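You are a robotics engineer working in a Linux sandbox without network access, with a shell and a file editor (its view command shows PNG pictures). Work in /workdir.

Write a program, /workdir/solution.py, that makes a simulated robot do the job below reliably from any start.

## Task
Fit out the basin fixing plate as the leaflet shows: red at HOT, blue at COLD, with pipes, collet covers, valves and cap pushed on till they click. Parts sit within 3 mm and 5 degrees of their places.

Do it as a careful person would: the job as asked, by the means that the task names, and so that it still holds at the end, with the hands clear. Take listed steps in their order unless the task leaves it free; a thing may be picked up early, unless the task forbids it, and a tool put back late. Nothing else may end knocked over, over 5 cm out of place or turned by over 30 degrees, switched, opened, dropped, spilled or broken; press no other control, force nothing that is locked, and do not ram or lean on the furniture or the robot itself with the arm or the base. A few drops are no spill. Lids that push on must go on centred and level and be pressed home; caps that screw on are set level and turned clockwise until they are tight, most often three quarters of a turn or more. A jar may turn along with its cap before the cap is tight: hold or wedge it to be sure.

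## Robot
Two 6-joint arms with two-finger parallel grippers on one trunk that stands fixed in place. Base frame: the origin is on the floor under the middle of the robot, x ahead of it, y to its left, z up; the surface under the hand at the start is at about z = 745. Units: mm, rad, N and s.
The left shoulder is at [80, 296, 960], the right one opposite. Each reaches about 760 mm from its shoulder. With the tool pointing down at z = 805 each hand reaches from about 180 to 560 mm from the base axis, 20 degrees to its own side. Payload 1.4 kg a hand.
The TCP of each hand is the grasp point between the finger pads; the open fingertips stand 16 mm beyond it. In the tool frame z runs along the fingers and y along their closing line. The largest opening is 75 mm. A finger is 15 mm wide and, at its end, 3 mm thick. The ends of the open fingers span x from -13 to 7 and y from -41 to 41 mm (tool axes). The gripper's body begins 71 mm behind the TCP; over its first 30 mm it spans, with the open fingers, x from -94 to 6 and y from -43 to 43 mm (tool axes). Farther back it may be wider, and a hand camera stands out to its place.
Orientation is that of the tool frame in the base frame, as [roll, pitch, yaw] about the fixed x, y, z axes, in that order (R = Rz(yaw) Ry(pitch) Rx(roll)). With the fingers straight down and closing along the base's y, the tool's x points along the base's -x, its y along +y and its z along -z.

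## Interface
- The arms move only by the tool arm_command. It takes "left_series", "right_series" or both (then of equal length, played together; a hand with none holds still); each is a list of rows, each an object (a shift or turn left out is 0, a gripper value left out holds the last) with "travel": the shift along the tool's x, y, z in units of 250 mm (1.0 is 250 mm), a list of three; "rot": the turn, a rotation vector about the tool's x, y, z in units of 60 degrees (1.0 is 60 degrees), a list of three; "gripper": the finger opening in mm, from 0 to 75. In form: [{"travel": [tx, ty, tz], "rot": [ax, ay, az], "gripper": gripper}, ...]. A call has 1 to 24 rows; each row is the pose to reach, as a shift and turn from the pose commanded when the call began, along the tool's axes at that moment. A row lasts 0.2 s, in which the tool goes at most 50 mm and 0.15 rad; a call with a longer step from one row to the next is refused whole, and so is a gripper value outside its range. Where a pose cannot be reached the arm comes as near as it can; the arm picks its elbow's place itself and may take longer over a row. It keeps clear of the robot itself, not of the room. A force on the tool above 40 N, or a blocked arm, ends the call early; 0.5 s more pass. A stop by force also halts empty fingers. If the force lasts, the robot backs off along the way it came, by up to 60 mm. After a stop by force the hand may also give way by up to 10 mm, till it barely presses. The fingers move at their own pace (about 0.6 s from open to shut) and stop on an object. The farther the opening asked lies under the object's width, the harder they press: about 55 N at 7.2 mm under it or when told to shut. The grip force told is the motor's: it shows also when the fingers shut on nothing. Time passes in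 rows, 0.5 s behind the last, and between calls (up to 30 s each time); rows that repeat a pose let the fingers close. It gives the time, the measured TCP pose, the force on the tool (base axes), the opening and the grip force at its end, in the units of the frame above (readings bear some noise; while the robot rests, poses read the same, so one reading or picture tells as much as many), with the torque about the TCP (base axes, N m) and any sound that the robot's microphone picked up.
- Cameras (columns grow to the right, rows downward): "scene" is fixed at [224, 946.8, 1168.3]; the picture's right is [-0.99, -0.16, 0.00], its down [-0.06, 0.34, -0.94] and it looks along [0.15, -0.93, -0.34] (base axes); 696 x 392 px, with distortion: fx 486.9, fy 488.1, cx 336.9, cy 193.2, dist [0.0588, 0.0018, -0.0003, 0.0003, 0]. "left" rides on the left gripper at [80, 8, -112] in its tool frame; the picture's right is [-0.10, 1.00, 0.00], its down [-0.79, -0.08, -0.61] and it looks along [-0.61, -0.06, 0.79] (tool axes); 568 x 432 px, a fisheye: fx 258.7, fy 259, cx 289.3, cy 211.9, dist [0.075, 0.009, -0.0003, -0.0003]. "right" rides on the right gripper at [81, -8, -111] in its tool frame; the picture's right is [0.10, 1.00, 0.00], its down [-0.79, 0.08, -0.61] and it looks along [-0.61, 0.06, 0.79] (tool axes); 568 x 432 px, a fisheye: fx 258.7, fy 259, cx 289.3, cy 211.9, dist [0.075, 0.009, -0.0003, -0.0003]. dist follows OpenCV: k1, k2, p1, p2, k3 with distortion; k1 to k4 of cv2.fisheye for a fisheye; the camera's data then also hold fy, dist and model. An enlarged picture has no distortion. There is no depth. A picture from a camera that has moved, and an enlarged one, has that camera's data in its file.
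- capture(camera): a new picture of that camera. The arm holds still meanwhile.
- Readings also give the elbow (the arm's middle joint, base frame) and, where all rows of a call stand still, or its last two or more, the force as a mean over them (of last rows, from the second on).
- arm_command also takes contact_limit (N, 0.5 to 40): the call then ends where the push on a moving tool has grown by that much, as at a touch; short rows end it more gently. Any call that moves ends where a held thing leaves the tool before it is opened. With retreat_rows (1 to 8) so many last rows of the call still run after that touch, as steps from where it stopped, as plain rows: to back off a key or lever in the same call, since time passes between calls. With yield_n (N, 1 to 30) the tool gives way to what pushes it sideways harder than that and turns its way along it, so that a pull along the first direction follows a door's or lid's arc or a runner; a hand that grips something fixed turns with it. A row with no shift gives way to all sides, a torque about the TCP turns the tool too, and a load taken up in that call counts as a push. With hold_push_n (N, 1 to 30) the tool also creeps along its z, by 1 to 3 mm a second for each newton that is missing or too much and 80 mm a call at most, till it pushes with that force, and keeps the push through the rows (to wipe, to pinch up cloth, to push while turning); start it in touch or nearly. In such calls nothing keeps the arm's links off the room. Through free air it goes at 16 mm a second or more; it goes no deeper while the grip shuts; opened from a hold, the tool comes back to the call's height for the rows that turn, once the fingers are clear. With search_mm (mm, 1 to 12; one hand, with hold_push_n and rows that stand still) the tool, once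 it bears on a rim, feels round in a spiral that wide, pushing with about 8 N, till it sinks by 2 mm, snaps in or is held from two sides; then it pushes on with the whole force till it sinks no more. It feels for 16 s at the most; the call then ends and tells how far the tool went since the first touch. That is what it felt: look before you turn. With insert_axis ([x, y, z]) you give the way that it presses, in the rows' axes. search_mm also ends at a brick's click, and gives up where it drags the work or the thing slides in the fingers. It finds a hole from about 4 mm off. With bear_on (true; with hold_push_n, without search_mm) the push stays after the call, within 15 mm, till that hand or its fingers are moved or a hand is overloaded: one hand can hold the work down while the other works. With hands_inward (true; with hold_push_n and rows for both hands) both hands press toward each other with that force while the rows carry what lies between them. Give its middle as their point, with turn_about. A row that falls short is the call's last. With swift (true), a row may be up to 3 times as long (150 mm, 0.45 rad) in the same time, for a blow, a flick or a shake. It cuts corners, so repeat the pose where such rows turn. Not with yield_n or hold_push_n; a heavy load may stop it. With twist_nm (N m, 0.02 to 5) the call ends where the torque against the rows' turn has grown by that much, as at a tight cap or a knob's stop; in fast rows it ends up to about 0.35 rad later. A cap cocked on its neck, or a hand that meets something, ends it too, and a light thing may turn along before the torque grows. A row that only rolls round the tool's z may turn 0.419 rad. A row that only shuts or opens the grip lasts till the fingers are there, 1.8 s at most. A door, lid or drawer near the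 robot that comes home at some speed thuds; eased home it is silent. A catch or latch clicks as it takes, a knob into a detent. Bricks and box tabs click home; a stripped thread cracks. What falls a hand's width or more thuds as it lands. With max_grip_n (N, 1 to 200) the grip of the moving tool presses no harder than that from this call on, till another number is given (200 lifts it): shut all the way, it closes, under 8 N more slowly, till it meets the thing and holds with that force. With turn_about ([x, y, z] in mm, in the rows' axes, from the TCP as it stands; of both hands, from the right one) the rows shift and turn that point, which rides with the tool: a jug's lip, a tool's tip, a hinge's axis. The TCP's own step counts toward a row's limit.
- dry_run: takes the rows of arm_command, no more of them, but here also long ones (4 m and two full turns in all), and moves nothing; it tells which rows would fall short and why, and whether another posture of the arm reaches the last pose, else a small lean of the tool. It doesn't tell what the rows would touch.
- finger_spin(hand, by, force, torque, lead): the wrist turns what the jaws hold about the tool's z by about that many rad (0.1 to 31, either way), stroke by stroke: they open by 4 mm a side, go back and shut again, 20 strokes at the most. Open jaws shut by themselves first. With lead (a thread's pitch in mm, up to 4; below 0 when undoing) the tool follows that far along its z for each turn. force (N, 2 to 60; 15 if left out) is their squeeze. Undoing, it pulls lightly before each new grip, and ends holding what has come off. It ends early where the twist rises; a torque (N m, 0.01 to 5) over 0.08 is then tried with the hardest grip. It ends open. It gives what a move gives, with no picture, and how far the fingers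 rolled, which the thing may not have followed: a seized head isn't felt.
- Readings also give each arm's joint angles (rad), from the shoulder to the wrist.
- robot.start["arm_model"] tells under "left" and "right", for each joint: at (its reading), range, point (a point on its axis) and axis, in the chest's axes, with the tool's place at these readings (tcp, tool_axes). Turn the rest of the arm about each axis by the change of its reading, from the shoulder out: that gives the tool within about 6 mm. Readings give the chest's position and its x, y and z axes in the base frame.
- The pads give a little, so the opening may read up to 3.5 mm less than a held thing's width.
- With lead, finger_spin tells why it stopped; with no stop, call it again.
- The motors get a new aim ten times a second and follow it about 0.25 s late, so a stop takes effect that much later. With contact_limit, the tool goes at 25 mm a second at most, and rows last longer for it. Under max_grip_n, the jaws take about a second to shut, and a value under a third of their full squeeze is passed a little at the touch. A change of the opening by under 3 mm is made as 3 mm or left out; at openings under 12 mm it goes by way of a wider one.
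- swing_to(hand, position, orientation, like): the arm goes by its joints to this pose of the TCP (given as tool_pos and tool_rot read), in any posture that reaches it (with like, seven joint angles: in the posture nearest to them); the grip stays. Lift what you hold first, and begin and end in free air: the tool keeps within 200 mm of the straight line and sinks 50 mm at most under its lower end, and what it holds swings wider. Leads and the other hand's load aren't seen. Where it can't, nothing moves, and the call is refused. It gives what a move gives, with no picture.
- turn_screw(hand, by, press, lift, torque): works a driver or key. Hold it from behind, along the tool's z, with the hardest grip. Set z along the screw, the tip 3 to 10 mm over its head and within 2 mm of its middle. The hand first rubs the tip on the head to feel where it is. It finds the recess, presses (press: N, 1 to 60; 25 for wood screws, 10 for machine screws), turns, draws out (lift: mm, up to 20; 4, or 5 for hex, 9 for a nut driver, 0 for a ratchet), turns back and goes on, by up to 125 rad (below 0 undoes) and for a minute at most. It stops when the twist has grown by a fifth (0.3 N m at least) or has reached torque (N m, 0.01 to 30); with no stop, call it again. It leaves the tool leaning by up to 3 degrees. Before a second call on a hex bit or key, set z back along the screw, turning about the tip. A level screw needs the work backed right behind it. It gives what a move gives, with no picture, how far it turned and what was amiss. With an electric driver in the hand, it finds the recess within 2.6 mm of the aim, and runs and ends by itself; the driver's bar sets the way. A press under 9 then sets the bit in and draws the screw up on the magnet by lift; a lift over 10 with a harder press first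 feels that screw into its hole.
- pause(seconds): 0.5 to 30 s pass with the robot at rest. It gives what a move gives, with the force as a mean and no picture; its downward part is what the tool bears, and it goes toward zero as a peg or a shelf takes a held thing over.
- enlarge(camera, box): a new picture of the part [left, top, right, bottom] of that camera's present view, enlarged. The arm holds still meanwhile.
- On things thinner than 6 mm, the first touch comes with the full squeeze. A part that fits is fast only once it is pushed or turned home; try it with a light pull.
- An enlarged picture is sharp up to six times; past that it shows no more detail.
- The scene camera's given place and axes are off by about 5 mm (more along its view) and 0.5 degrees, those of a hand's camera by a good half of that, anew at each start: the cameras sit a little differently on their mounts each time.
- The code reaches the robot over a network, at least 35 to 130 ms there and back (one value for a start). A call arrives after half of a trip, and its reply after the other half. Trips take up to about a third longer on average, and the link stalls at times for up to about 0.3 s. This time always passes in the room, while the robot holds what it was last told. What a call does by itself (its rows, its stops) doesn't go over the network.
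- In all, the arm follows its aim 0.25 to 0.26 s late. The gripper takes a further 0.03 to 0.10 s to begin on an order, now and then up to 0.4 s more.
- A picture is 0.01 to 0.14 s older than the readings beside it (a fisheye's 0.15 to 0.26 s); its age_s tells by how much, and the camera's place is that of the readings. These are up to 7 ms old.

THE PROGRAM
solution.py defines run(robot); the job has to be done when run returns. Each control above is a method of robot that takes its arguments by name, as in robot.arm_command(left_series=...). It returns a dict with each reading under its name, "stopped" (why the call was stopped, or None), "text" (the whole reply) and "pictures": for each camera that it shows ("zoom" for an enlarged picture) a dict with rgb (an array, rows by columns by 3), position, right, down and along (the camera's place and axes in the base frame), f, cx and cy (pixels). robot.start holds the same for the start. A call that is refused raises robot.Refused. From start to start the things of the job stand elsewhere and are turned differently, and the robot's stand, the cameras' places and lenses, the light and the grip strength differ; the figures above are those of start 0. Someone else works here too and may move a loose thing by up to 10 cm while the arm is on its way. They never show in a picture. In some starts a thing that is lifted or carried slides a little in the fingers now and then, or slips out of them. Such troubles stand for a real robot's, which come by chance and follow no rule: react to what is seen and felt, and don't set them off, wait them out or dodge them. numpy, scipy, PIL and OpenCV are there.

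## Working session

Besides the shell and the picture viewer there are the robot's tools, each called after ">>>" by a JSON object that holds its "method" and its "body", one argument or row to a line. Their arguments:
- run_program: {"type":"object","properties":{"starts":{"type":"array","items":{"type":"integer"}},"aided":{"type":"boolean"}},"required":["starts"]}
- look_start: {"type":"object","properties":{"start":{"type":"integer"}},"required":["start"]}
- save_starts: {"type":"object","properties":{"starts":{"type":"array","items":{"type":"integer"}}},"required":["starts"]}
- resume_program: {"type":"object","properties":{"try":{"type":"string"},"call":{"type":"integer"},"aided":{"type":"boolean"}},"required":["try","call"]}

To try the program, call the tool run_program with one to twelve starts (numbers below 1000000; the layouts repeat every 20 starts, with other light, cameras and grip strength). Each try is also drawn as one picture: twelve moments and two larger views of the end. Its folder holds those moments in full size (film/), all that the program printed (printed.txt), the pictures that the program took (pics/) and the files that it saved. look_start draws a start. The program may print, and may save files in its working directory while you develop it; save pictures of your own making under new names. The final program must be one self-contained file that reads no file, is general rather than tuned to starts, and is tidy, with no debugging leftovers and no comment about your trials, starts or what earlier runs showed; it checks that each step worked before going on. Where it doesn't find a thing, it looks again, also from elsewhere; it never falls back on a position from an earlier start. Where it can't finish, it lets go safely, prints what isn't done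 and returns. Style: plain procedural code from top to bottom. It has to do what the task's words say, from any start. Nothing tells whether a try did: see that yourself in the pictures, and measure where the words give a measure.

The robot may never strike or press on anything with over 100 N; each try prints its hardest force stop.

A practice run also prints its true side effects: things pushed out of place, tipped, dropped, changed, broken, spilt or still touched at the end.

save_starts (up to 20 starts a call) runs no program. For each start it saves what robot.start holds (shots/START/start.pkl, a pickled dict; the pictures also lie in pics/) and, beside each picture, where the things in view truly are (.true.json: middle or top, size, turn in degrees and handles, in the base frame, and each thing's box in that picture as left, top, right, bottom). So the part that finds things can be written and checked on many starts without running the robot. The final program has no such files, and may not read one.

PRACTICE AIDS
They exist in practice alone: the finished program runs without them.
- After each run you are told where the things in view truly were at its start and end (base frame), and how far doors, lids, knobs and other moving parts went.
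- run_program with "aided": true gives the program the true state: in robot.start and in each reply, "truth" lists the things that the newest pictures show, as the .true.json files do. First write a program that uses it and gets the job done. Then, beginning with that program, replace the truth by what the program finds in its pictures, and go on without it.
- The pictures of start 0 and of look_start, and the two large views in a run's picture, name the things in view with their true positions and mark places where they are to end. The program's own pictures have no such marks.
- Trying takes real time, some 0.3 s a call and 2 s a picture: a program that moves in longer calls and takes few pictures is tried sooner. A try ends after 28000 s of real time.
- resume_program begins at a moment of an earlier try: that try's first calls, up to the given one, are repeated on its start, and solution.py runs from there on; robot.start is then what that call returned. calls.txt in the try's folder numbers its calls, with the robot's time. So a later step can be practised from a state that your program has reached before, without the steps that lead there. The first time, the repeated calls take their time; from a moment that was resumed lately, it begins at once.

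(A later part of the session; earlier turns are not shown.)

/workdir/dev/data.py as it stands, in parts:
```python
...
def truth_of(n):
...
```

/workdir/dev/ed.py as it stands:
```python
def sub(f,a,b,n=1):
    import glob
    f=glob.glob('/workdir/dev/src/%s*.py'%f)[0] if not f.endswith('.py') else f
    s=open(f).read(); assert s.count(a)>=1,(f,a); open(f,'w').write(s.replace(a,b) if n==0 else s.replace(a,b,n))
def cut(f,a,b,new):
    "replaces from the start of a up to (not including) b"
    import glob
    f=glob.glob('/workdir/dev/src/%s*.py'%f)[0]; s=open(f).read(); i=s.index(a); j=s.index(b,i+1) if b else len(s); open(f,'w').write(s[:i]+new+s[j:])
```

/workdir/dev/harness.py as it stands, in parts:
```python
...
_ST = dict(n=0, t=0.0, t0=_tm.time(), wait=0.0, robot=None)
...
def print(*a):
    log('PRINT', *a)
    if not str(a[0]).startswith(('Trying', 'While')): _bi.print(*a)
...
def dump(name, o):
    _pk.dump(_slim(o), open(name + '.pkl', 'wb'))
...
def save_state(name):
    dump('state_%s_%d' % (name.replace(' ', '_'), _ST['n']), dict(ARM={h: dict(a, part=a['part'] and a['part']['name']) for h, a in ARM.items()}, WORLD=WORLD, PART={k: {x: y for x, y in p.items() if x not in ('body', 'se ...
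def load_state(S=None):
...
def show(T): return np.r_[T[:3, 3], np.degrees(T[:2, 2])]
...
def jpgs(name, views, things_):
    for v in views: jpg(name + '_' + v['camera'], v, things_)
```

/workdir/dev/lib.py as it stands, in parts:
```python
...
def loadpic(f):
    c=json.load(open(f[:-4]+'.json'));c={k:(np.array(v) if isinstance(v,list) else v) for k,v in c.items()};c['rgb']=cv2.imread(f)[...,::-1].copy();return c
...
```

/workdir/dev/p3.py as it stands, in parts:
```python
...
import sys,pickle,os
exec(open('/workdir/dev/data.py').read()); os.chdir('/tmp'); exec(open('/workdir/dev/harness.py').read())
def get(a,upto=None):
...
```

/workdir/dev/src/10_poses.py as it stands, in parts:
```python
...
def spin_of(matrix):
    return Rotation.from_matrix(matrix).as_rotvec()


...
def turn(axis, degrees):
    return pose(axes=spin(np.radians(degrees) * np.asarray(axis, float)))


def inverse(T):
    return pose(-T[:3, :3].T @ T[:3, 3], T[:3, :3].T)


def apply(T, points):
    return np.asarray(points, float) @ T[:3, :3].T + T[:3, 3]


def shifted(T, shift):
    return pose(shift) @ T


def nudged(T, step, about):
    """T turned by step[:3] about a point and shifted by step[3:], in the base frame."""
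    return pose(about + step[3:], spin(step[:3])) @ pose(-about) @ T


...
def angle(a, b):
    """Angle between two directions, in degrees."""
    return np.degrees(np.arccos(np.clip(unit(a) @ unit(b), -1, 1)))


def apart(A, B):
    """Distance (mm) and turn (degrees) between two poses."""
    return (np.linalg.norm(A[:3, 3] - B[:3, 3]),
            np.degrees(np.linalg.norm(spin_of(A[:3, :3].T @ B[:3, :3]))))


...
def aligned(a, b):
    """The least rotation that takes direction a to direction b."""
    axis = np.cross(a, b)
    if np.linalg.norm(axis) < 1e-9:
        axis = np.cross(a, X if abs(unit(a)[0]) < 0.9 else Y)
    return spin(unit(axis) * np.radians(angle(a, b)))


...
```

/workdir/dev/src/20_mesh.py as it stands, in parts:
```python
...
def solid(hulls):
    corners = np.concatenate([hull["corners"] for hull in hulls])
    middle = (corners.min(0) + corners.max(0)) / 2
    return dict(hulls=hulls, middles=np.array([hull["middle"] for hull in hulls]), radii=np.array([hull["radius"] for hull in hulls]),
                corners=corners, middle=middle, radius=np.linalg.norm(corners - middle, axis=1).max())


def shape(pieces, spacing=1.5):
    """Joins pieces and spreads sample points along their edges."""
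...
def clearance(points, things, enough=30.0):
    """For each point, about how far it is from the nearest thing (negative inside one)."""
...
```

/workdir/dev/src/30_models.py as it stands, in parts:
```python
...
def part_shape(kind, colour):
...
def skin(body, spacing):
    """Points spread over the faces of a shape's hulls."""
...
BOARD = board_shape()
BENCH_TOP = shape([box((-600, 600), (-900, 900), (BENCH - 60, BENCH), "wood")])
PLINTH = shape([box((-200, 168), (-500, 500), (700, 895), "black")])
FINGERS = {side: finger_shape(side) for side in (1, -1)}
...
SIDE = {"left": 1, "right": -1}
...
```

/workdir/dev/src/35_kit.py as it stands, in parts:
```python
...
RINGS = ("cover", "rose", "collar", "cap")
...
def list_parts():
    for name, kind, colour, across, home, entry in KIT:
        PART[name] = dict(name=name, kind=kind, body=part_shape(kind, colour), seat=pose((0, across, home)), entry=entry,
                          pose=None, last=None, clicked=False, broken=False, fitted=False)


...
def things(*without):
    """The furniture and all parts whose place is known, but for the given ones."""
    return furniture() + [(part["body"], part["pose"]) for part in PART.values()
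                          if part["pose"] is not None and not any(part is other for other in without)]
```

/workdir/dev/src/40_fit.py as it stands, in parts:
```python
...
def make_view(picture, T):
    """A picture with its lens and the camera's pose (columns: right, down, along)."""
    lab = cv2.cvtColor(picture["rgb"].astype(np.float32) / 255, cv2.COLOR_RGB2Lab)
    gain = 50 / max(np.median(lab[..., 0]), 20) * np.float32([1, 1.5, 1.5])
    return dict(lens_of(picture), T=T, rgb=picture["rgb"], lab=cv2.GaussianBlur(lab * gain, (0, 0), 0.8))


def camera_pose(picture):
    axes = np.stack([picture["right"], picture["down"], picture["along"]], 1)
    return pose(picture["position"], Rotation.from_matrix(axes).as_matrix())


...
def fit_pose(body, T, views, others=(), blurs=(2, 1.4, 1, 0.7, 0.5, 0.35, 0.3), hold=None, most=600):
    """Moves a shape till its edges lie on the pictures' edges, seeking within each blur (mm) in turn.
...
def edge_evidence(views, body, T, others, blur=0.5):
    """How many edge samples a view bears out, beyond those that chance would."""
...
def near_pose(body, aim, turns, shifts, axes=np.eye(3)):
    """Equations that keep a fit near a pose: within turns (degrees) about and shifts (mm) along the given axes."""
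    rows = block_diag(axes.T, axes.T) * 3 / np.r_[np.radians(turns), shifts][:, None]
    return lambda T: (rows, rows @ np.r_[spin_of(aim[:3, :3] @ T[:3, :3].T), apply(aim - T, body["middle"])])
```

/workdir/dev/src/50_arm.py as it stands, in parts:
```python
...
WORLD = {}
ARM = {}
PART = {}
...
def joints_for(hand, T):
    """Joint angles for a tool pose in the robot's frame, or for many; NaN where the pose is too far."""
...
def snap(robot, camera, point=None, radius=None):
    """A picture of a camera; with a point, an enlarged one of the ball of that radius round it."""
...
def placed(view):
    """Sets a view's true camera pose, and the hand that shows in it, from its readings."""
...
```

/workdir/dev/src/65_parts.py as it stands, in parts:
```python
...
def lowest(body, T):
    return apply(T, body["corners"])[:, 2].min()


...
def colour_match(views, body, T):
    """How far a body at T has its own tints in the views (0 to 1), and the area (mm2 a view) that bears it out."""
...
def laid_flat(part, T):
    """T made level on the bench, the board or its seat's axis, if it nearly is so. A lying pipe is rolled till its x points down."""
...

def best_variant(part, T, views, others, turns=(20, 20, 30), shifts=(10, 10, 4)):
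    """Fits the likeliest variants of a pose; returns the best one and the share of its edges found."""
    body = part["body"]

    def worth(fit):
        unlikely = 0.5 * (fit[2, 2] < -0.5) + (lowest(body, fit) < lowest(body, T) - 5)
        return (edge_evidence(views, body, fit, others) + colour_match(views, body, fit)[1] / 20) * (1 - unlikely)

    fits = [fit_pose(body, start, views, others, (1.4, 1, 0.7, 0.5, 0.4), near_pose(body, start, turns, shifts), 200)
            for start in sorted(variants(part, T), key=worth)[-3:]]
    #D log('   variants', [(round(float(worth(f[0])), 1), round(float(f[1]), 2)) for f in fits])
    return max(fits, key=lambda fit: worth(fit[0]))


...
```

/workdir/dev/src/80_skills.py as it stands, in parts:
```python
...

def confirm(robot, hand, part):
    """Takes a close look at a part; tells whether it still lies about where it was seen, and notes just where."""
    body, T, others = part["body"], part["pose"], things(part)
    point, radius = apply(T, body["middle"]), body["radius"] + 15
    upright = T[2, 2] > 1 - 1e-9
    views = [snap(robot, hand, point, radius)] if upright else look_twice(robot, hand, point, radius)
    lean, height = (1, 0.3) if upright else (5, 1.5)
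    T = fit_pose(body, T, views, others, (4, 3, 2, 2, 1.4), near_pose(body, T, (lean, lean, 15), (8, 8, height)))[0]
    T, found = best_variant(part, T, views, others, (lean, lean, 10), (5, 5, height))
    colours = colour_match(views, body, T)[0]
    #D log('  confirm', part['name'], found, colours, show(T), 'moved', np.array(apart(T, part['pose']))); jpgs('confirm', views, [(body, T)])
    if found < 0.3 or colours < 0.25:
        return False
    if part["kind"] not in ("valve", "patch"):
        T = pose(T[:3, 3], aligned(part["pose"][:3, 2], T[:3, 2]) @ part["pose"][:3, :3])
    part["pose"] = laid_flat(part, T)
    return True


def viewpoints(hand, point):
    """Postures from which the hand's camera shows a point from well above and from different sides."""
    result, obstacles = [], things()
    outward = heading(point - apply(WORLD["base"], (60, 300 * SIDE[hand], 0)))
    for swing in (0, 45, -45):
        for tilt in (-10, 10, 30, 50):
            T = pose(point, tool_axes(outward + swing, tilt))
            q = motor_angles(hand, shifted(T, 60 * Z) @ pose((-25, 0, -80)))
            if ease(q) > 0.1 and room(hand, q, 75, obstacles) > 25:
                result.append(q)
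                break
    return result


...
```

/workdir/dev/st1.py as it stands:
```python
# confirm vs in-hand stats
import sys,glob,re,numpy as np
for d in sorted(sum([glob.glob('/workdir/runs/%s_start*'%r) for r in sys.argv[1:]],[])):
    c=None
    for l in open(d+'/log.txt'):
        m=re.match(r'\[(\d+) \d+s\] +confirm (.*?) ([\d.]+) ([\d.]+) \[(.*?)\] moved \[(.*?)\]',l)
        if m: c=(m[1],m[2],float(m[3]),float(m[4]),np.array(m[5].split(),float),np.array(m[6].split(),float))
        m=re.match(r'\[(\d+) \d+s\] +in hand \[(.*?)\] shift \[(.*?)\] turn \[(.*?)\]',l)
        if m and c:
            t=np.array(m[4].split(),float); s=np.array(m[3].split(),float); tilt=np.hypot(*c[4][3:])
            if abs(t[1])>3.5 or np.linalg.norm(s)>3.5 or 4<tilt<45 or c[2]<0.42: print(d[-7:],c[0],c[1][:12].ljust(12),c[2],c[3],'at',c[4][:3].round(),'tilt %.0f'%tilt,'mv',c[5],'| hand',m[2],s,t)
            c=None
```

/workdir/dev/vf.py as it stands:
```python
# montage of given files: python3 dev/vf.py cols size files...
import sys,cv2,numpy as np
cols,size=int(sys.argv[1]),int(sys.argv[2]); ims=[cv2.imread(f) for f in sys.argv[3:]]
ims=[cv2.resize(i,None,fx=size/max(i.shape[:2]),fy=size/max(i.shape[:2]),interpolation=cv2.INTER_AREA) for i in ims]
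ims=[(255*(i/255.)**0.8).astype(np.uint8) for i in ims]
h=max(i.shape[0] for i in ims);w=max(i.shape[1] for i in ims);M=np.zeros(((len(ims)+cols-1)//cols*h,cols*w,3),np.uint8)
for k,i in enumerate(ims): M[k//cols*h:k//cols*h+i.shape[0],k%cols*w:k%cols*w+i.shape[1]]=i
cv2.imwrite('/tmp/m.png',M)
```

View /tmp/m.png

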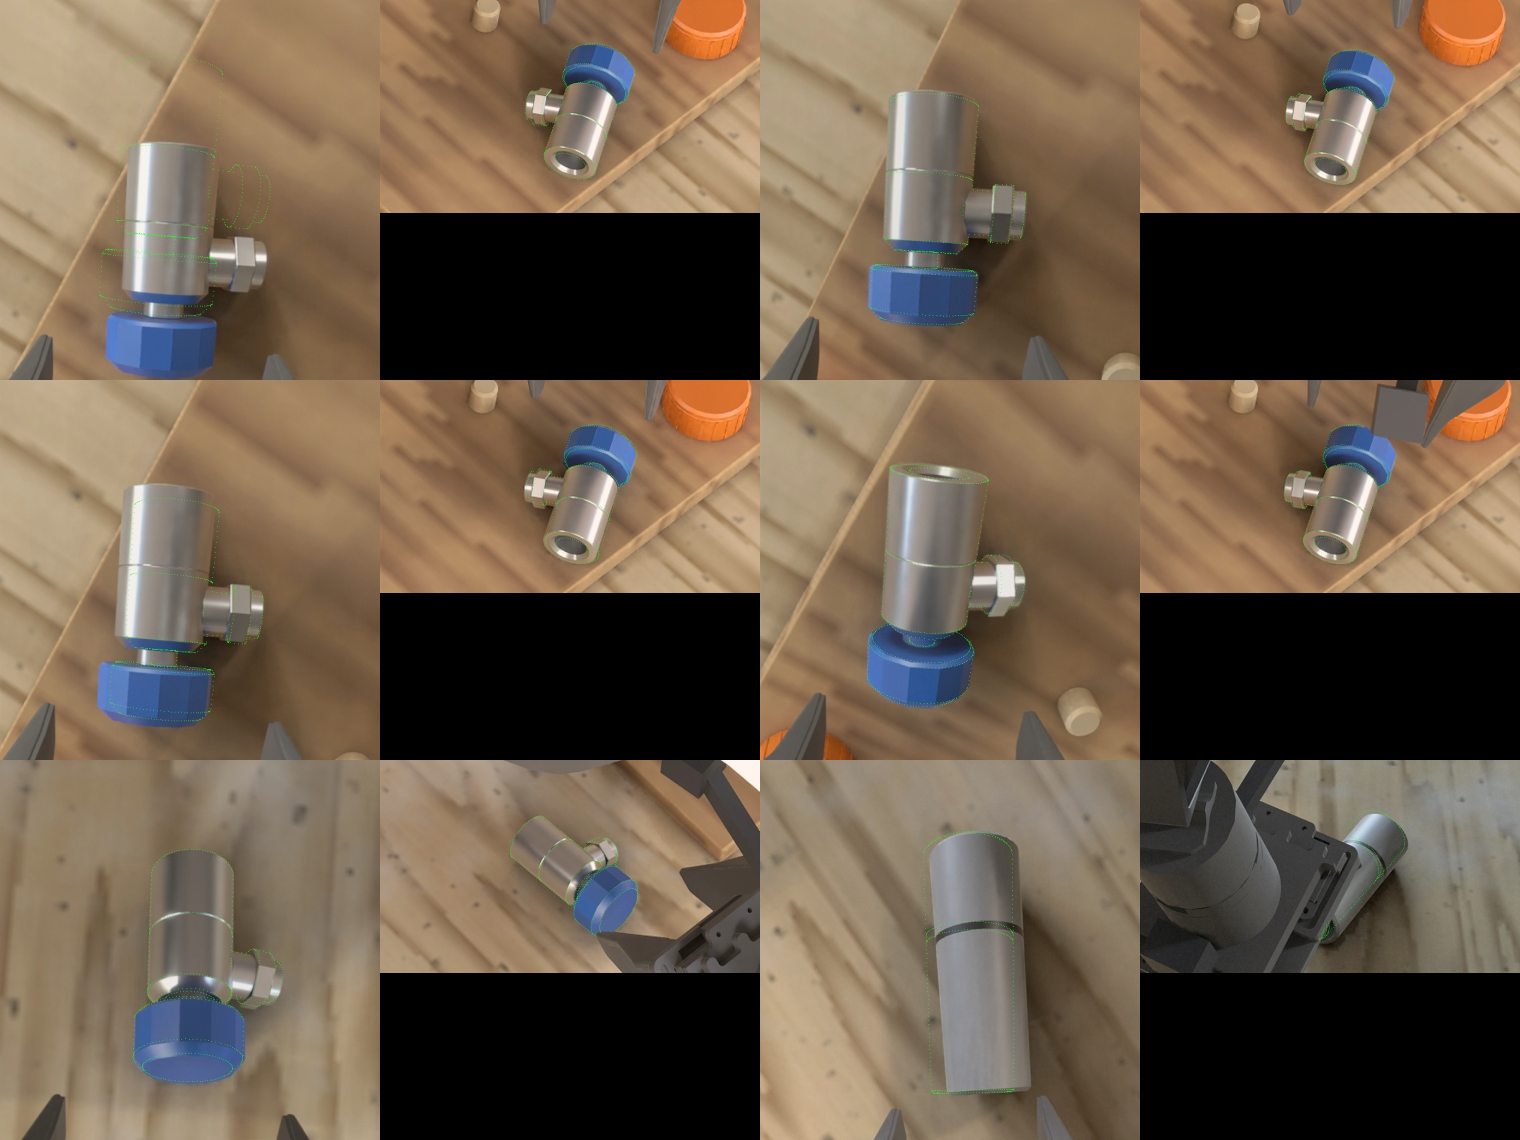

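```bash
cd /workdir && python3 dev/vf.py 3 450 runs/023_start54/v0375_c* runs/023_start54/v0395_c* runs/023_start54/film/11*; ls runs/023_start54/pics | sed -n '60,66p'; head -c 900 runs/023_start54/pics/$(ls runs/023_start54/pics | grep json | sed -n 30p); sed -n 52,56p runs/023_start54/calls.txt | cut -c1-200; sed -n 100,120p dev/src/20_mesh.py
```

```text
110_zoom.png
112_zoom.json
112_zoom.png
113_zoom.json
113_zoom.png
119_zoom.json
119_zoom.png
{"position": [9.2, 692.8, 1521.5], "right": [-0.7541, -0.6568, 0.0], "down": [-0.4342, 0.4985, -0.7503], "along": [0.4928, -0.5658, -0.6611], "f": 3267.6, "cx": 466.4, "cy": 152.9, "age_s": 0.041}52 162.6 s arm_command
53 162.8 s enlarge
54 162.8 s enlarge
55 165.2 s arm_command
56 167.4 s arm_command
        for k in np.flatnonzero(((offset - share[:, None] * line) ** 2).sum(1) < (body["radii"] + spread) ** 2):
            planes = body["hulls"][k]["planes"]
            normals = T[:3, :3] @ planes[:, :3].T
            meet = ((T[:3, 3] - points) @ normals - planes[:, 3] - 0.15) / (rate := (eye - points) @ normals + 1e-9)
            result |= np.where(rate < 0, meet, 0).max(1).clip(0) < np.where(rate > 0, meet, 1).min(1).clip(None, 1)
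    return result


def clearance(points, things, enough=30.0):
    """For each point, about how far it is from the nearest thing (negative inside one)."""
    result = np.full(len(points), float(enough))
    low, high = points.min(0) - enough, points.max(0) + enough
    for body, T in things:
        middles = apply(T, body["middles"])
        for k in np.flatnonzero(((middles - middles.clip(low, high)) ** 2).sum(1) < body["radii"] ** 2):
            near = np.flatnonzero(((points - middles[k]) ** 2).sum(1) < (body["radii"][k] + enough) ** 2)
            if len(near):
                planes = body["hulls"][k]["planes"]
                gap = ((points[near] - T[:3, 3]) @ (T[:3, :3] @ planes[:, :3].T) + planes[:, 3]).max(1)
                result[near] = np.minimum(result[near], gap)
    return result
```

View /tmp/m.png

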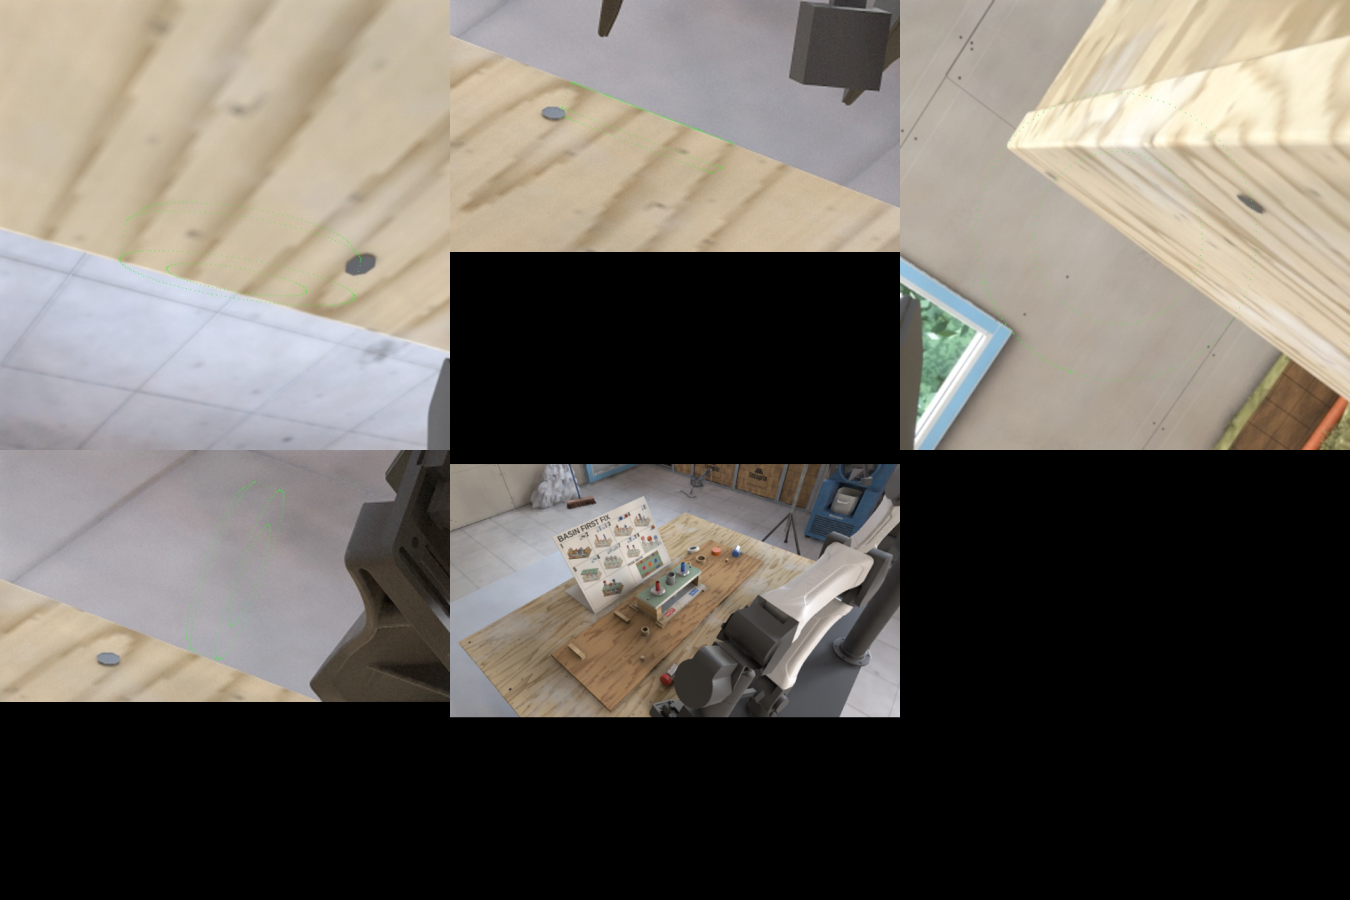

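```bash
cd /workdir
sed -n 1,16p truth_all.txt; cat dev/data.py | head -40; cat dev/src/10_poses.py | grep -A3 "^def " | grep -v "^--" | head -70
```

```text
--- start 0
basin fixing plate     [530.0, 70.0, 798.0] [260.0, 140.0, 83.0] -90.0 0 slr 
basin tails board      [510.0, 70.0, 762.0] [880.0, 280.0, 34.0] -90.0 0 slr 
chrome pipe rose       [408.0, 193.0, 763.0] [50.0, 50.0, 12.0] -177.0 0 slr 
chrome pipe rose       [493.0, 310.0, 763.0] [50.0, 50.0, 12.0] -81.0 0 slr 
cold collet cover      [298.0, 201.0, 750.0] [30.0, 30.0, 10.0] -66.0 0 slr 
cold stop valve        [504.0, -308.0, 771.0] [34.0, 46.0, 63.0] -58.0 85 slr 
cold tail pipe         [595.0, -120.0, 807.0] [15.0, 15.0, 95.0] -90.0 0 slr 
hot collet cover       [461.0, -200.0, 762.0] [30.0, 30.0, 10.0] -144.0 0 slr 
hot stop valve         [347.0, 352.0, 763.0] [34.0, 46.0, 63.0] -94.0 99 slr 
hot tail pipe          [480.0, 260.0, 807.0] [15.0, 15.0, 95.0] -90.0 0 slr 
moisture board patch   [590.0, 360.0, 779.0] [260.0, 90.0, 12.0] -90.0 0 slr 
waste pipe collar      [441.0, -110.0, 762.0] [56.0, 56.0, 11.0] 96.0 0 slr 
waste tail pipe        [608.0, -161.0, 773.0] [32.0, 32.0, 85.0] -116.0 90 slr 
waste test cap         [567.0, -249.0, 767.0] [41.0, 41.0, 20.0] 144.0 0 slr 
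--- start 1
exec(open('/workdir/dev/lib.py').read())
import re
def truth_of(n):
    L=open('/workdir/truth_all.txt').read().split('--- start ')[1+n%20].split('\n')[1:]
    out=[]
    for l in L:
        m=re.match(r'(.*?)\s+\[(.*?)\] \[(.*?)\] (\S+) (\S+)',l)
        if m: out.append(dict(name=m[1],c=np.array(eval(m[2])),yaw=float(m[4]),tilt=float(m[5])))
    p=[t for t in out if t['name']=='hot tail pipe']; o=p[0]['c']-[-50,190,50] if p else [t for t in out if t['name']=='cold tail pipe'][0]['c']-[65,-190,50]
    for t in out: t['c']=t['c']-o
    return [t for t in out if 'basin' not in t['name']]
def surveys():
    return {int(f.split('start')[1].split('/')[0]):f for f in sorted(glob.glob('/workdir/runs/*/survey.pkl'))}
def load(n):
    D=undump(surveys()[n]); ARM.update(D['ARM']); WORLD.update(D['WORLD'])
    return [placed(v) for v in D['views']],D['points']
def unit(v):
    return v / np.maximum(np.linalg.norm(v, axis=-1, keepdims=True), 1e-12)


def spin(vector):
    """Rotation matrix of a rotation vector."""
    return cv2.Rodrigues(np.asarray(vector, float))[0]

def spin_of(matrix):
    return Rotation.from_matrix(matrix).as_rotvec()


def pose(at=(0, 0, 0), axes=np.eye(3)):
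    T = np.eye(4)
    T[:3, :3], T[:3, 3] = axes, at
    return T
def turn(axis, degrees):
    return pose(axes=spin(np.radians(degrees) * np.asarray(axis, float)))


def inverse(T):
    return pose(-T[:3, :3].T @ T[:3, 3], T[:3, :3].T)


def apply(T, points):
    return np.asarray(points, float) @ T[:3, :3].T + T[:3, 3]


def shifted(T, shift):
    return pose(shift) @ T


def nudged(T, step, about):
    """T turned by step[:3] about a point and shifted by step[3:], in the base frame."""
    return pose(about + step[3:], spin(step[:3])) @ pose(-about) @ T

def between(A, B, share):
    return pose(A[:3, 3] + share * (B[:3, 3] - A[:3, 3]),
                A[:3, :3] @ spin(share * spin_of(A[:3, :3].T @ B[:3, :3])))

def angle(a, b):
    """Angle between two directions, in degrees."""
    return np.degrees(np.arccos(np.clip(unit(a) @ unit(b), -1, 1)))

def apart(A, B):
    """Distance (mm) and turn (degrees) between two poses."""
    return (np.linalg.norm(A[:3, 3] - B[:3, 3]),
            np.degrees(np.linalg.norm(spin_of(A[:3, :3].T @ B[:3, :3]))))
def heading(v):
    return np.degrees(np.arctan2(v[1], v[0]))


def aligned(a, b):
    """The least rotation that takes direction a to direction b."""
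    axis = np.cross(a, b)
    if np.linalg.norm(axis) < 1e-9:
def cross_matrix(v):
    o = np.zeros(len(v))
    return np.stack([o, -v[:, 2], v[:, 1], v[:, 2], o, -v[:, 0], -v[:, 1], v[:, 0], o], 1).reshape(-1, 3, 3)
```

```bash
cd /workdir && cat > /tmp/e.py <<'EOF'
exec(open('/workdir/dev/ed.py').read())
sub('30','PLINTH = shape(','GROUND = [(solid(BOARD["hulls"][:1]), np.eye(4)), (BENCH_TOP, np.eye(4))]\nPLINTH = shape(')
sub('35','''        PART[name] = dict(name=name, kind=kind, body=part_shape(kind, colour), seat=pose((0, across, home)), entry=entry,
                          pose=None, last=None, clicked=False, broken=False, fitted=False)''','''        body = part_shape(kind, colour)
        PART[name] = dict(name=name, kind=kind, body=body, skin=skin(body, 4), seat=pose((0, across, home)), entry=entry,
                          pose=None, last=None, missed=[], clicked=False, broken=False, fitted=False)''')
sub('dev/harness.py',"('body', 'seat', 'entry')","('body', 'seat', 'entry', 'skin')")
sub('65','''def best_variant(part, T, views, others, turns=(20, 20, 30), shifts=(10, 10, 4)):''','''def near_rest(part, aim, turns, shifts):
    """Equations that keep a fit near a pose and, where the part lies low, just touching the board or the bench."""
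    body = part["body"]
    near = near_pose(body, aim, turns, shifts)
    if lowest(body, aim) > 10 or part["kind"] == "patch" or aim[2, 2] > 0.95 and part["kind"] not in RINGS:
        return near

    def equations(T):
        points = apply(T, part["skin"])
        gaps = clearance(points, GROUND)
        point, (rows, wanted) = points[gaps.argmin()], near(T)
        normal = (clearance(point + 0.1 * np.eye(3), GROUND) - gaps.min()) / 0.1
        return np.vstack([rows, 10 * np.r_[np.cross(point - apply(T, body["middle"]), normal), normal]]), np.r_[wanted, -10 * gaps.min()]

    return equations


def best_variant(part, T, views, others, turns=(20, 20, 30), shifts=(10, 10, 4)):''')
sub('65','''(1.4, 1, 0.7, 0.5, 0.4), near_pose(body, start, turns, shifts), 200)''','''(1.4, 1, 0.7, 0.5, 0.4), near_rest(part, start, turns, shifts), 200)''')
cut('80','def confirm(','def viewpoints','''def refit(part, views):
    """A part's pose in close views, sought from several starts round where it was seen, and the share of its edges found."""
    body, T, others = part["body"], part["pose"], things(part)
    lean, height = (1, 0.3) if T[2, 2] > 1 - 1e-9 else (8, 3)

    def best_fit(starts):
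        fits = [fit_pose(body, start, views, others, (3, 2, 1.4, 1, 0.7), near_rest(part, start, (lean, lean, 15), (8, 8, height)), 200)[0]
                for start in starts]
        return max(fits, key=lambda fit: edge_evidence(views, body, fit, others))

    around = [shifted(T, (x, y, 0)) for x in range(-16, 17, 4) for y in range(-16, 17, 4)]
    T = best_fit([T] + sorted(around, key=lambda start: edge_evidence(views[:1], body, start, [], 1.5))[-3:])
    if part["kind"] in RINGS and (lean > 1 or fit_pose(body, T, views, others, (0.4,))[1] < 0.5):
        lean, height, middle = 8, 3, apply(T, body["middle"])
        level = nudged(T, np.r_[spin_of(aligned(T[:3, 2], Z)), 0, 0, 0], middle)
        T = best_fit([T, level] + [nudged(level, np.r_[turn(Z, yaw)[:3, 0] * tilt, 0, 0, 0], middle)
                                   for tilt in (0.35, 0.7) for yaw in range(0, 360, 45)])
    return best_variant(part, T, views, others, (lean, lean, 10), (5, 5, height))


def confirm(robot, hand, part):
    """Takes a close look at a part; tells whether it still lies about where it was seen, and notes just where."""
    body, point = part["body"], apply(part["pose"], part["body"]["middle"])
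    views = [snap(robot, hand, point, body["radius"] + 22)]
    #D dump('confirm_%d' % _ST['n'], dict(views=views, name=part['name'], pose=part['pose']))
    T, found = refit(part, views)
    colours = colour_match(views, body, T)[0]
    #D log('  confirm', part['name'], found, colours, show(T), 'moved', np.array(apart(T, part['pose']))); jpgs('confirm', views, [(body, T)])
    if found < 0.3 or colours < 0.25:
        part["missed"].append(point)
        return False
    if part["kind"] not in ("valve", "patch"):
        T = pose(T[:3, 3], aligned(part["pose"][:3, 2], T[:3, 2]) @ part["pose"][:3, :3])
    part["pose"] = laid_flat(part, T)
    return True


''')
EOF
python3 /tmp/e.py; cat > dev/c1.py <<'EOF'
# offline confirm test on old runs: python3 dev/c1.py RUN [mode] [starts]
import sys; a=sys.argv[1:]; sys.argv=sys.argv[:1]
exec(open('/workdir/dev/p3.py').read())
import glob,re,time
log=lambda *a:None
NM={'red pipe':'hot tail','blue pipe':'cold tail','red collet cover':'hot collet','blue collet cover':'cold collet','waste pipe':'waste tail','patch':'moisture','hot rose':'chrome','cold rose':'chrome','collar':'waste pipe collar','red valve':'hot stop','blue valve':'cold stop','cap':'waste test'}
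def view_at(d,n,hand):
    f='%s/pics/%03d_zoom.png'%(d,n)
    if not os.path.exists(f): return None
    p=loadpic(f); v=make_view(p,camera_pose(p))
    if p['position'][2]>1250: return dict(v,camera='scene',T=WORLD['scene']['T'],hand=[])
    q=joints_for(hand,v['T']@inverse(ARM[hand]['mount'])); return placed(dict(v,camera=hand,q=q,lean=np.zeros(6),opening=50))
rows=[]
for d in sorted(glob.glob('/workdir/runs/%s_start*'%a[0])):
    s=int(d.split('start')[-1])
    if a[2:] and str(s) not in a[2:]: continue
    states={int(f.rsplit('_',1)[1][:-4]):f for f in glob.glob(d+'/state_*.pkl') if 'over' not in f.split('state_')[1][:5] and 'search' not in f}
    tr=truth_of(s); done=set()
    for l in open(d+'/log.txt'):
        m=re.match(r'\[(\d+) \d+s\] +confirm (.*?) ([\d.]+) ([\d.]+) \[(.*?)\] moved',l)
        if 'gripped' in l: done.add(name)
        if not m: continue
        n,name=int(m[1]),m[2]; get(states[max(k for k in states if k<n)][9:]); part=PART[name]
        if part['pose'] is None: continue
        g=glob.glob('%s/v%04d_confirm_*.jpg'%(d,n)); hand=[h for h in SIDE if any(h in f for f in g)][0]
        views=[view_at(d,n-1,hand),view_at(d,n,hand)] if len(g)==2 else [view_at(d,n,hand)]
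        if a[1]=='hand': views=views[:1]
        t=time.time(); T,found=refit(part,views); t=time.time()-t
        old=np.array(m[5].split(),float); oldT=pose(old[:3],aligned(Z,np.r_[np.radians(old[3:]),np.sqrt(max(0,1-(np.radians(old[3:])**2).sum()))]))
        mid=part['body']['middle']*(0,0,1); c=apply(T,mid); co=apply(oldT,mid)
        tt=min([t_ for t_ in tr if t_['name'].startswith(NM[name])],key=lambda t_:np.linalg.norm(t_['c']-c)); tc=tt['c']
        if part['kind']=='valve': tc=tc+6*T[:3,0]
        ok=name not in done and np.linalg.norm(tc-c)<15
        rows.append((part['kind'],abs(T[2,2])>.999,ok,c-tc,co-tc,found,float(m[3]),angle(T[:3,2],Z)-tt['tilt'],angle(oldT[:3,2],Z)-tt['tilt']))
        if found<0.5 or ok and (np.linalg.norm(c-tc)>4 or abs(rows[-1][7])>5): _bi.print(s,n,name,'found %.2f (%s)'%(found,m[3]),'err',c-tc,'old',co-tc,'tilt %.0f true %.0f old %.0f'%(angle(T[:3,2],Z),tt['tilt'],angle(oldT[:3,2],Z)),'ok' if ok else 'n/a','%.1fs'%t,flush=True)
for k in sorted({(r[0],r[1]) for r in rows}):
    R=[r for r in rows if r[:2]==k and r[2]]
    if R: _bi.print(k,len(R),'rms new',np.sqrt(np.mean([r[3]**2 for r in R],0)),'old',np.sqrt(np.mean([r[4]**2 for r in R],0)),'found %.2f %.2f'%(np.mean([r[5] for r in R]),np.mean([r[6] for r in R])),'tilt %.1f %.1f'%tuple(np.sqrt(np.mean([r[j]**2 for r in R])) for j in (7,8)))
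EOF
(timeout 560 python3 dev/c1.py 023 hand > /tmp/h.txt 2>&1 &) ; timeout 560 python3 dev/c1.py 023 both > /tmp/b.txt 2>&1; sleep 3; cat /tmp/h.txt; echo; cat /tmp/b.txt
```

```text
Traceback (most recent call last):
  File "/workdir/dev/c1.py", line 28, in <module>
    t=time.time(); T,found=refit(part,views); t=time.time()-t
                           ~~~~~^^^^^^^^^^^^
  File "/workdir/dev/src/80_skills.py", line 33, in refit
    T = best_fit([T] + sorted(around, key=lambda start: edge_evidence(views[:1], body, start, [], 1.5))[-3:])
                       ~~~~~~^^^^^^^^^^^^^^^^^^^^^^^^^^^^^^^^^^^^^^^^^^^^^^^^^^^^^^^^^^^^^^^^^^^^^^^^^^
  File "/workdir/dev/src/80_skills.py", line 33, in <lambda>
    T = best_fit([T] + sorted(around, key=lambda start: edge_evidence(views[:1], body, start, [], 1.5))[-3:])
                                                        ~~~~~~~~~~~~~^^^^^^^^^^^^^^^^^^^^^^^^^^^^^^^^^
  File "/workdir/dev/src/40_fit.py", line 128, in edge_evidence
    index = visible_edges(view, body, T, others, 3000)
  File "/workdir/dev/src/40_fit.py", line 55, in visible_edges
    ray = apply(inverse(T), view["T"][:3, 3]) - body["points"]
                            ~~~~^^^^^
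TypeError: 'NoneType' object is not subscriptable

Traceback (most recent call last):
  File "/workdir/dev/c1.py", line 28, in <module>
    t=time.time(); T,found=refit(part,views); t=time.time()-t
                           ~~~~~^^^^^^^^^^^^
  File "/workdir/dev/src/80_skills.py", line 33, in refit
    T = best_fit([T] + sorted(around, key=lambda start: edge_evidence(views[:1], body, start, [], 1.5))[-3:])
                       ~~~~~~^^^^^^^^^^^^^^^^^^^^^^^^^^^^^^^^^^^^^^^^^^^^^^^^^^^^^^^^^^^^^^^^^^^^^^^^^^
  File "/workdir/dev/src/80_skills.py", line 33, in <lambda>
    T = best_fit([T] + sorted(around, key=lambda start: edge_evidence(views[:1], body, start, [], 1.5))[-3:])
                                                        ~~~~~~~~~~~~~^^^^^^^^^^^^^^^^^^^^^^^^^^^^^^^^^
  File "/workdir/dev/src/40_fit.py", line 128, in edge_evidence
    index = visible_edges(view, body, T, others, 3000)
  File "/workdir/dev/src/40_fit.py", line 55, in visible_edges
    ray = apply(inverse(T), view["T"][:3, 3]) - body["points"]
                            ~~~~^^^^^
TypeError: 'NoneType' object is not subscriptable
```

```bash
cd /workdir && ls runs/023_start42/pics | grep png | tr '\n' ' ' | cut -c1-900; echo; grep -c enlarge runs/023_start42/calls.txt; grep "enlarge\|capture" runs/023_start42/calls.txt | cut -d' ' -f1 | tr '\n' ' ' | cut -c1-300; ls runs/023_start42/v00* | head; ls runs/023_start42/pics | wc -l
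```

```text
000_left.png 000_right.png 000_scene.png 005_left.png 008_left.png 012_left.png 015_left.png 017_left.png 020_left.png 022_left.png 026_left.png 029_left.png 031_left.png 035_right.png 038_right.png 042_right.png 045_right.png 047_right.png 050_right.png 052_right.png 056_right.png 059_right.png 061_right.png 064_zoom.png 068_zoom.png 069_zoom.png 082_zoom.png 083_zoom.png 097_zoom.png 098_zoom.png 100_zoom.png 101_zoom.png 104_zoom.png 105_zoom.png 111_zoom.png 112_zoom.png 121_zoom.png 122_zoom.png 136_zoom.png 137_zoom.png 143_zoom.png 156_zoom.png 157_zoom.png 167_zoom.png 168_zoom.png 174_zoom.png 185_zoom.png 186_zoom.png 201_zoom.png 202_zoom.png 205_zoom.png 206_zoom.png 216_zoom.png 217_zoom.png 240_zoom.png 241_zoom.png 247_zoom.png 248_zoom.png 258_zoom.png 259_zoom.png 269_zoom.png 270_zoom.png 280_zoom.png 281_zoom.png 284_zoom.png 294_zoom.png 295_zoom.png 305_zoom.png 306_

75
4 6 9 11 13 15 17 20 22 24 27 29 32 34 36 38 40 43 45 47 49 51 52 63 64 76 77 79 80 82 83 88 89 97 98 110 111 116 128 129 138 139 144 154 155 169 170 172 173 183 184 205 206 211 212 221 222 232 233 242 243 246 255 256 265 266 271 279 280 292 293 296 308 309 322 323 328 329 336 337 344 354 355 369 37
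runs/023_start42/v0049_scene.jpg
runs/023_start42/v0052_confirm_left.jpg
runs/023_start42/v0052_confirm_scene.jpg
runs/023_start42/v0064_hover_left.jpg
runs/023_start42/v0064_hover_scene.jpg
runs/023_start42/v0064_inhand_left.jpg
runs/023_start42/v0064_inhand_scene.jpg
runs/023_start42/v0077_home_left.jpg
runs/023_start42/v0077_home_scene.jpg
runs/023_start42/v0080_home_left.jpg
196
```

```bash
cd /workdir && python3 - <<'EOF'
exec(open('/workdir/dev/ed.py').read())
sub('dev/c1.py',"    f='%s/pics/%03d_zoom.png'%(d,n)\n","    ns=[int(l.split()[0]) for l in open(d+'/calls.txt') if 'enlarge' in l]; f=sorted(glob.glob(d+'/pics/*_zoom.png'),key=lambda f:int(f.split('/')[-1].split('_')[0]))[ns.index(n)]\n")
EOF
(timeout 570 python3 dev/c1.py 023 hand > /tmp/h.txt 2>&1 &) ; timeout 570 python3 dev/c1.py 023 both > /tmp/b.txt 2>&1; sleep 3; cat /tmp/h.txt; echo; cat /tmp/b.txt
```

```text
42 89 blue pipe found 0.65 (0.7) err [-2.1  1.6  0.2] old [-1.4  0.4  0.8] tilt 17 true 0 old 0 ok 0.4s
45 116 red collet cover found 0.70 (0.7) err [ 4.  -2.9  0.1] old [ 3.3 -0.9  0.1] tilt 0 true 0 old 0 ok 0.3s
46 78 blue pipe found 0.58 (0.73) err [-3.2  0.7  0.1] old [-0.4  0.1  0.8] tilt 6 true 0 old 0 ok 0.3s
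47 84 blue pipe found 0.67 (0.72) err [ 2.7  3.2 -2.3] old [0.4 0.3 0.4] tilt 2 true 0 old 0 ok 0.4s
47 453 cap found 0.65 (0.65) err [ 3.7 -2.2  0.6] old [ 2.3 -0.2  0.6] tilt 1 true 0 old 1 ok 0.3s
49 207 waste pipe found 0.57 (0.56) err [2.3 3.5 1.2] old [-1.1  1.7  0.8] tilt 91 true 90 old 90 ok 0.7s
49 300 cold rose found 0.70 (0.71) err [3.7 1.8 0.6] old [2.6 1.1 0.6] tilt 1 true 0 old 1 ok 0.4s
50 205 waste pipe found 0.69 (0.71) err [-0.3 -4.9 -0.2] old [-1.3 -2.8  3. ] tilt 90 true 90 old 88 ok 0.5s
50 468 blue valve found 0.58 (0.62) err [1.  4.2 0. ] old [-0.9  1.4  0.7] tilt 85 true 85 old 86 ok 0.9s
51 451 blue valve found 0.62 (0.47) err [6.7 3.8 1.7] old [  9.    5.1 -12.5] tilt 83 true 85 old 83 ok 0.9s
52 155 red collet cover found 0.04 (0.01) err [-68.5  46.8  -1.8] old [-86.2  24.1   2. ] tilt 149 true 39 old 0 n/a 0.6s
52 223 waste pipe found 0.67 (0.69) err [ 0.6  5.5 -0.2] old [-0.7  3.5  1.6] tilt 90 true 90 old 88 ok 0.6s
53 80 blue pipe found 0.70 (0.67) err [ 2.1  3.4 -0.7] old [0.7 0.1 0.2] tilt 8 true 0 old 1 ok 0.3s
53 326 cold rose found 0.68 (0.7) err [-2.9 -2.9 -0.1] old [-0.8 -1.1  1.2] tilt 25 true 26 old 25 ok 0.9s
54 96 blue pipe found 0.66 (0.65) err [ 3.3  3.1 -1.7] old [ 3.7  2.1 -1.6] tilt 3 true 0 old 4 ok 0.3s
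('cap', np.True_) 7 rms new [1.5 1.3 0.3] old [1.3 0.8 0.3] found 0.69 0.66 tilt 0.5 1.6
('collar', np.True_) 8 rms new [0.9 1.  0.7] old [1.  0.7 0.8] found 0.65 0.65 tilt 0.5 0.6
('cover', np.False_) 5 rms new [1.9 1.6 0.4] old [0.7 1.3 1.4] found 0.71 0.66 tilt 1.7 11.5
('cover', np.True_) 20 rms new [2.2 1.3 0.1] old [1.3 0.9 0.1] found 0.70 0.70 tilt 0.4 0.6
('patch', np.True_) 10 rms new [1.  1.6 0.9] old [0.6 0.6 1.2] found 0.57 0.69 tilt 0.4 0.5
('pipe', np.False_) 19 rms new [1.7 1.6 1. ] old [1.3 1.1 1.3] found 0.68 0.71 tilt 5.4 1.4
('pipe', np.True_) 5 rms new [1.8 2.9 1.2] old [1.5 1.3 1. ] found 0.68 0.71 tilt 2.0 2.7
('rose', np.False_) 2 rms new [2.1 2.5 0.1] old [0.9 1.3 2.1] found 0.70 0.65 tilt 1.1 2.1
('rose', np.True_) 16 rms new [1.5 1.7 0.2] old [1.1 1.4 0.2] found 0.71 0.71 tilt 0.4 0.5
('valve', np.False_) 16 rms new [1.9 2.  0.9] old [ 2.4  1.6 10.1] found 0.59 0.54 tilt 0.9 17.0
('valve', np.True_) 2 rms new [0.9 2.5 0.5] old [0.6 0.8 0.7] found 0.58 0.58 tilt 0.3 0.4
('waste', np.False_) 7 rms new [1.7 3.3 0.5] old [1.4 2.2 1.6] found 0.65 0.66 tilt 0.5 1.5
('waste', np.True_) 4 rms new [1.5 1.1 1.2] old [1.8 1.4 0.7] found 0.62 0.59 tilt 1.6 1.6

42 52 red pipe found 0.44 (0.7) err [ 5.  -0.6 -3.3] old [-1.2  1.1  0.6] tilt 4 true 0 old 3 ok 0.4s
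42 89 blue pipe found 0.48 (0.7) err [-2.5  1.4  0.9] old [-1.4  0.4  0.8] tilt 1 true 0 old 0 ok 0.6s
42 173 waste pipe found 0.49 (0.53) err [-0.7  0.2  0. ] old [-2.2  2.1  0.3] tilt 0 true 0 old 0 ok 0.6s
45 90 blue pipe found 0.51 (0.73) err [ 3.6  3.4 -1.3] old [1.1 0.5 0.2] tilt 2 true 0 old 1 ok 0.4s
45 116 red collet cover found 0.70 (0.7) err [ 4.  -2.9  0.1] old [ 3.3 -0.9  0.1] tilt 0 true 0 old 0 ok 0.3s
47 166 waste pipe found 0.41 (0.65) err [-2.  -2.4 -0. ] old [-1.7 -0.9  2.3] tilt 90 true 90 old 88 ok 0.6s
47 184 waste pipe found 0.49 (0.59) err [-199.5  -59.7    0.7] old [-200.   -59.5    1.5] tilt 91 true 90 old 90 n/a 0.8s
47 370 red valve found 0.46 (0.47) err [ -56.4 -460.1   -3.4] old [ -56.3 -460.1   -3.8] tilt 85 true 85 old 85 n/a 1.1s
47 373 red valve found 0.49 (0.5) err [ -56.5 -459.9   -3.4] old [ -56.6 -460.3   -3.3] tilt 86 true 85 old 85 n/a 1.6s
47 425 blue valve found 0.43 (0.57) err [ 0.6  1.5 -0.5] old [ 0.2  0.  -0.6] tilt 86 true 85 old 86 ok 1.1s
47 453 cap found 0.65 (0.65) err [ 3.7 -2.2  0.6] old [ 2.3 -0.2  0.6] tilt 1 true 0 old 1 ok 0.3s
49 300 cold rose found 0.70 (0.71) err [3.7 1.8 0.6] old [2.6 1.1 0.6] tilt 1 true 0 old 1 ok 0.4s
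50 52 red pipe found 0.35 (0.7) err [-9.4  2.   8.5] old [-0.6  1.2  0.5] tilt 3 true 0 old 2 ok 0.4s
50 205 waste pipe found 0.58 (0.71) err [-0.8 -4.7  0. ] old [-1.3 -2.8  3. ] tilt 90 true 90 old 88 ok 0.6s
50 397 red valve found 0.37 (0.58) err [0.7 0.2 1. ] old [ 1.9  1.5 26.2] tilt 114 true 114 old 66 ok 1.1s
50 400 red valve found 0.34 (0.58) err [0.8 1.2 2. ] old [ 1.4  1.7 26. ] tilt 114 true 114 old 66 ok 1.1s
50 418 red valve found 0.50 (0.48) err [66.8 84.1  1.1] old [66.4 84.7  0.2] tilt 85 true 114 old 81 n/a 1.0s
51 86 blue pipe found 0.59 (0.72) err [ 3.9  3.2 -4.3] old [ 1.1  0.7 -0.6] tilt 1 true 0 old 0 ok 0.4s
51 373 red valve found 0.33 (0.29) err [-0.6 -0.2  0.1] old [0.7 1.  9.8] tilt 85 true 85 old 83 ok 1.0s
51 438 blue valve found 0.41 (0.35) err [12.   8.9  1. ] old [-4.2 -2.6  5.8] tilt 84 true 85 old 85 ok 1.0s
51 451 blue valve found 0.43 (0.47) err [6.7 3.8 1.3] old [  9.    5.1 -12.7] tilt 83 true 85 old 83 ok 1.0s
52 155 red collet cover found 0.04 (0.01) err [-68.5  46.8  -1.8] old [-86.2  24.1   2. ] tilt 149 true 39 old 0 n/a 1.0s
52 223 waste pipe found 0.64 (0.69) err [-1.4  5.   0.8] old [-0.7  3.5  1.6] tilt 90 true 90 old 88 ok 0.7s
52 478 blue valve found 0.37 (0.45) err [0.9 0.1 0.8] old [ 0.4  1.4 -0.1] tilt 85 true 84 old 82 ok 0.9s
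53 388 red valve found 0.36 (0.58) err [0.9 2.  0.6] old [1.  0.4 2.5] tilt 86 true 86 old 86 ok 1.1s
53 450 blue valve found 0.37 (0.61) err [0.4 0.3 0.3] old [ 0.1 -0.4  0.5] tilt 84 true 85 old 84 ok 0.9s
54 96 blue pipe found 0.66 (0.65) err [ 3.3  3.1 -1.7] old [ 3.7  2.1 -1.6] tilt 3 true 0 old 4 ok 0.5s
55 91 blue pipe found 0.48 (0.7) err [ 5.2  3.6 -5.5] old [ 1.9  1.1 -1.3] tilt 4 true 0 old 2 ok 0.7s
55 191 waste pipe found 0.50 (0.59) err [ 0.4 -0.  -0.3] old [ 0.4  1.9 -0.9] tilt 1 true 0 old 2 ok 0.9s
55 316 cold rose found 0.51 (0.59) err [ 0.   1.6 -3.1] old [ 1.   1.4 -2.8] tilt 8 true 14 old 17 ok 1.5s
('cap', np.True_) 7 rms new [1.5 1.3 0.3] old [1.3 0.8 0.3] found 0.69 0.66 tilt 0.5 1.6
('collar', np.True_) 8 rms new [0.9 1.  0.7] old [1.  0.7 0.8] found 0.65 0.65 tilt 0.5 0.6
('cover', np.False_) 5 rms new [0.7 0.9 1. ] old [0.7 1.3 1.4] found 0.59 0.66 tilt 2.7 11.5
('cover', np.True_) 20 rms new [2.2 1.3 0.1] old [1.3 0.9 0.1] found 0.70 0.70 tilt 0.4 0.6
('patch', np.True_) 10 rms new [0.8 1.2 1. ] old [0.6 0.6 1.2] found 0.64 0.69 tilt 0.6 0.5
('pipe', np.False_) 4 rms new [6.2 2.6 5.4] old [2.2 1.4 1.1] found 0.48 0.69 tilt 3.5 2.9
('pipe', np.True_) 20 rms new [1.6 1.9 1.4] old [1.1 1.  1.2] found 0.63 0.72 tilt 1.1 1.4
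('rose', np.False_) 2 rms new [0.8 1.6 2.7] old [0.9 1.3 2.1] found 0.59 0.65 tilt 4.2 2.1
('rose', np.True_) 16 rms new [1.5 1.7 0.2] old [1.1 1.4 0.2] found 0.71 0.71 tilt 0.4 0.5
('valve', np.False_) 17 rms new [3.4 2.6 0.8] old [2.6 1.7 9.9] found 0.47 0.53 tilt 0.7 16.5
('valve', np.True_) 2 rms new [0.9 2.5 0.5] old [0.6 0.8 0.7] found 0.58 0.58 tilt 0.3 0.4
('waste', np.False_) 7 rms new [1.5 2.9 0.4] old [1.4 2.2 1.6] found 0.58 0.66 tilt 0.3 1.5
('waste', np.True_) 4 rms new [1.5 1.2 1.1] old [1.8 1.4 0.7] found 0.54 0.59 tilt 1.2 1.6
```

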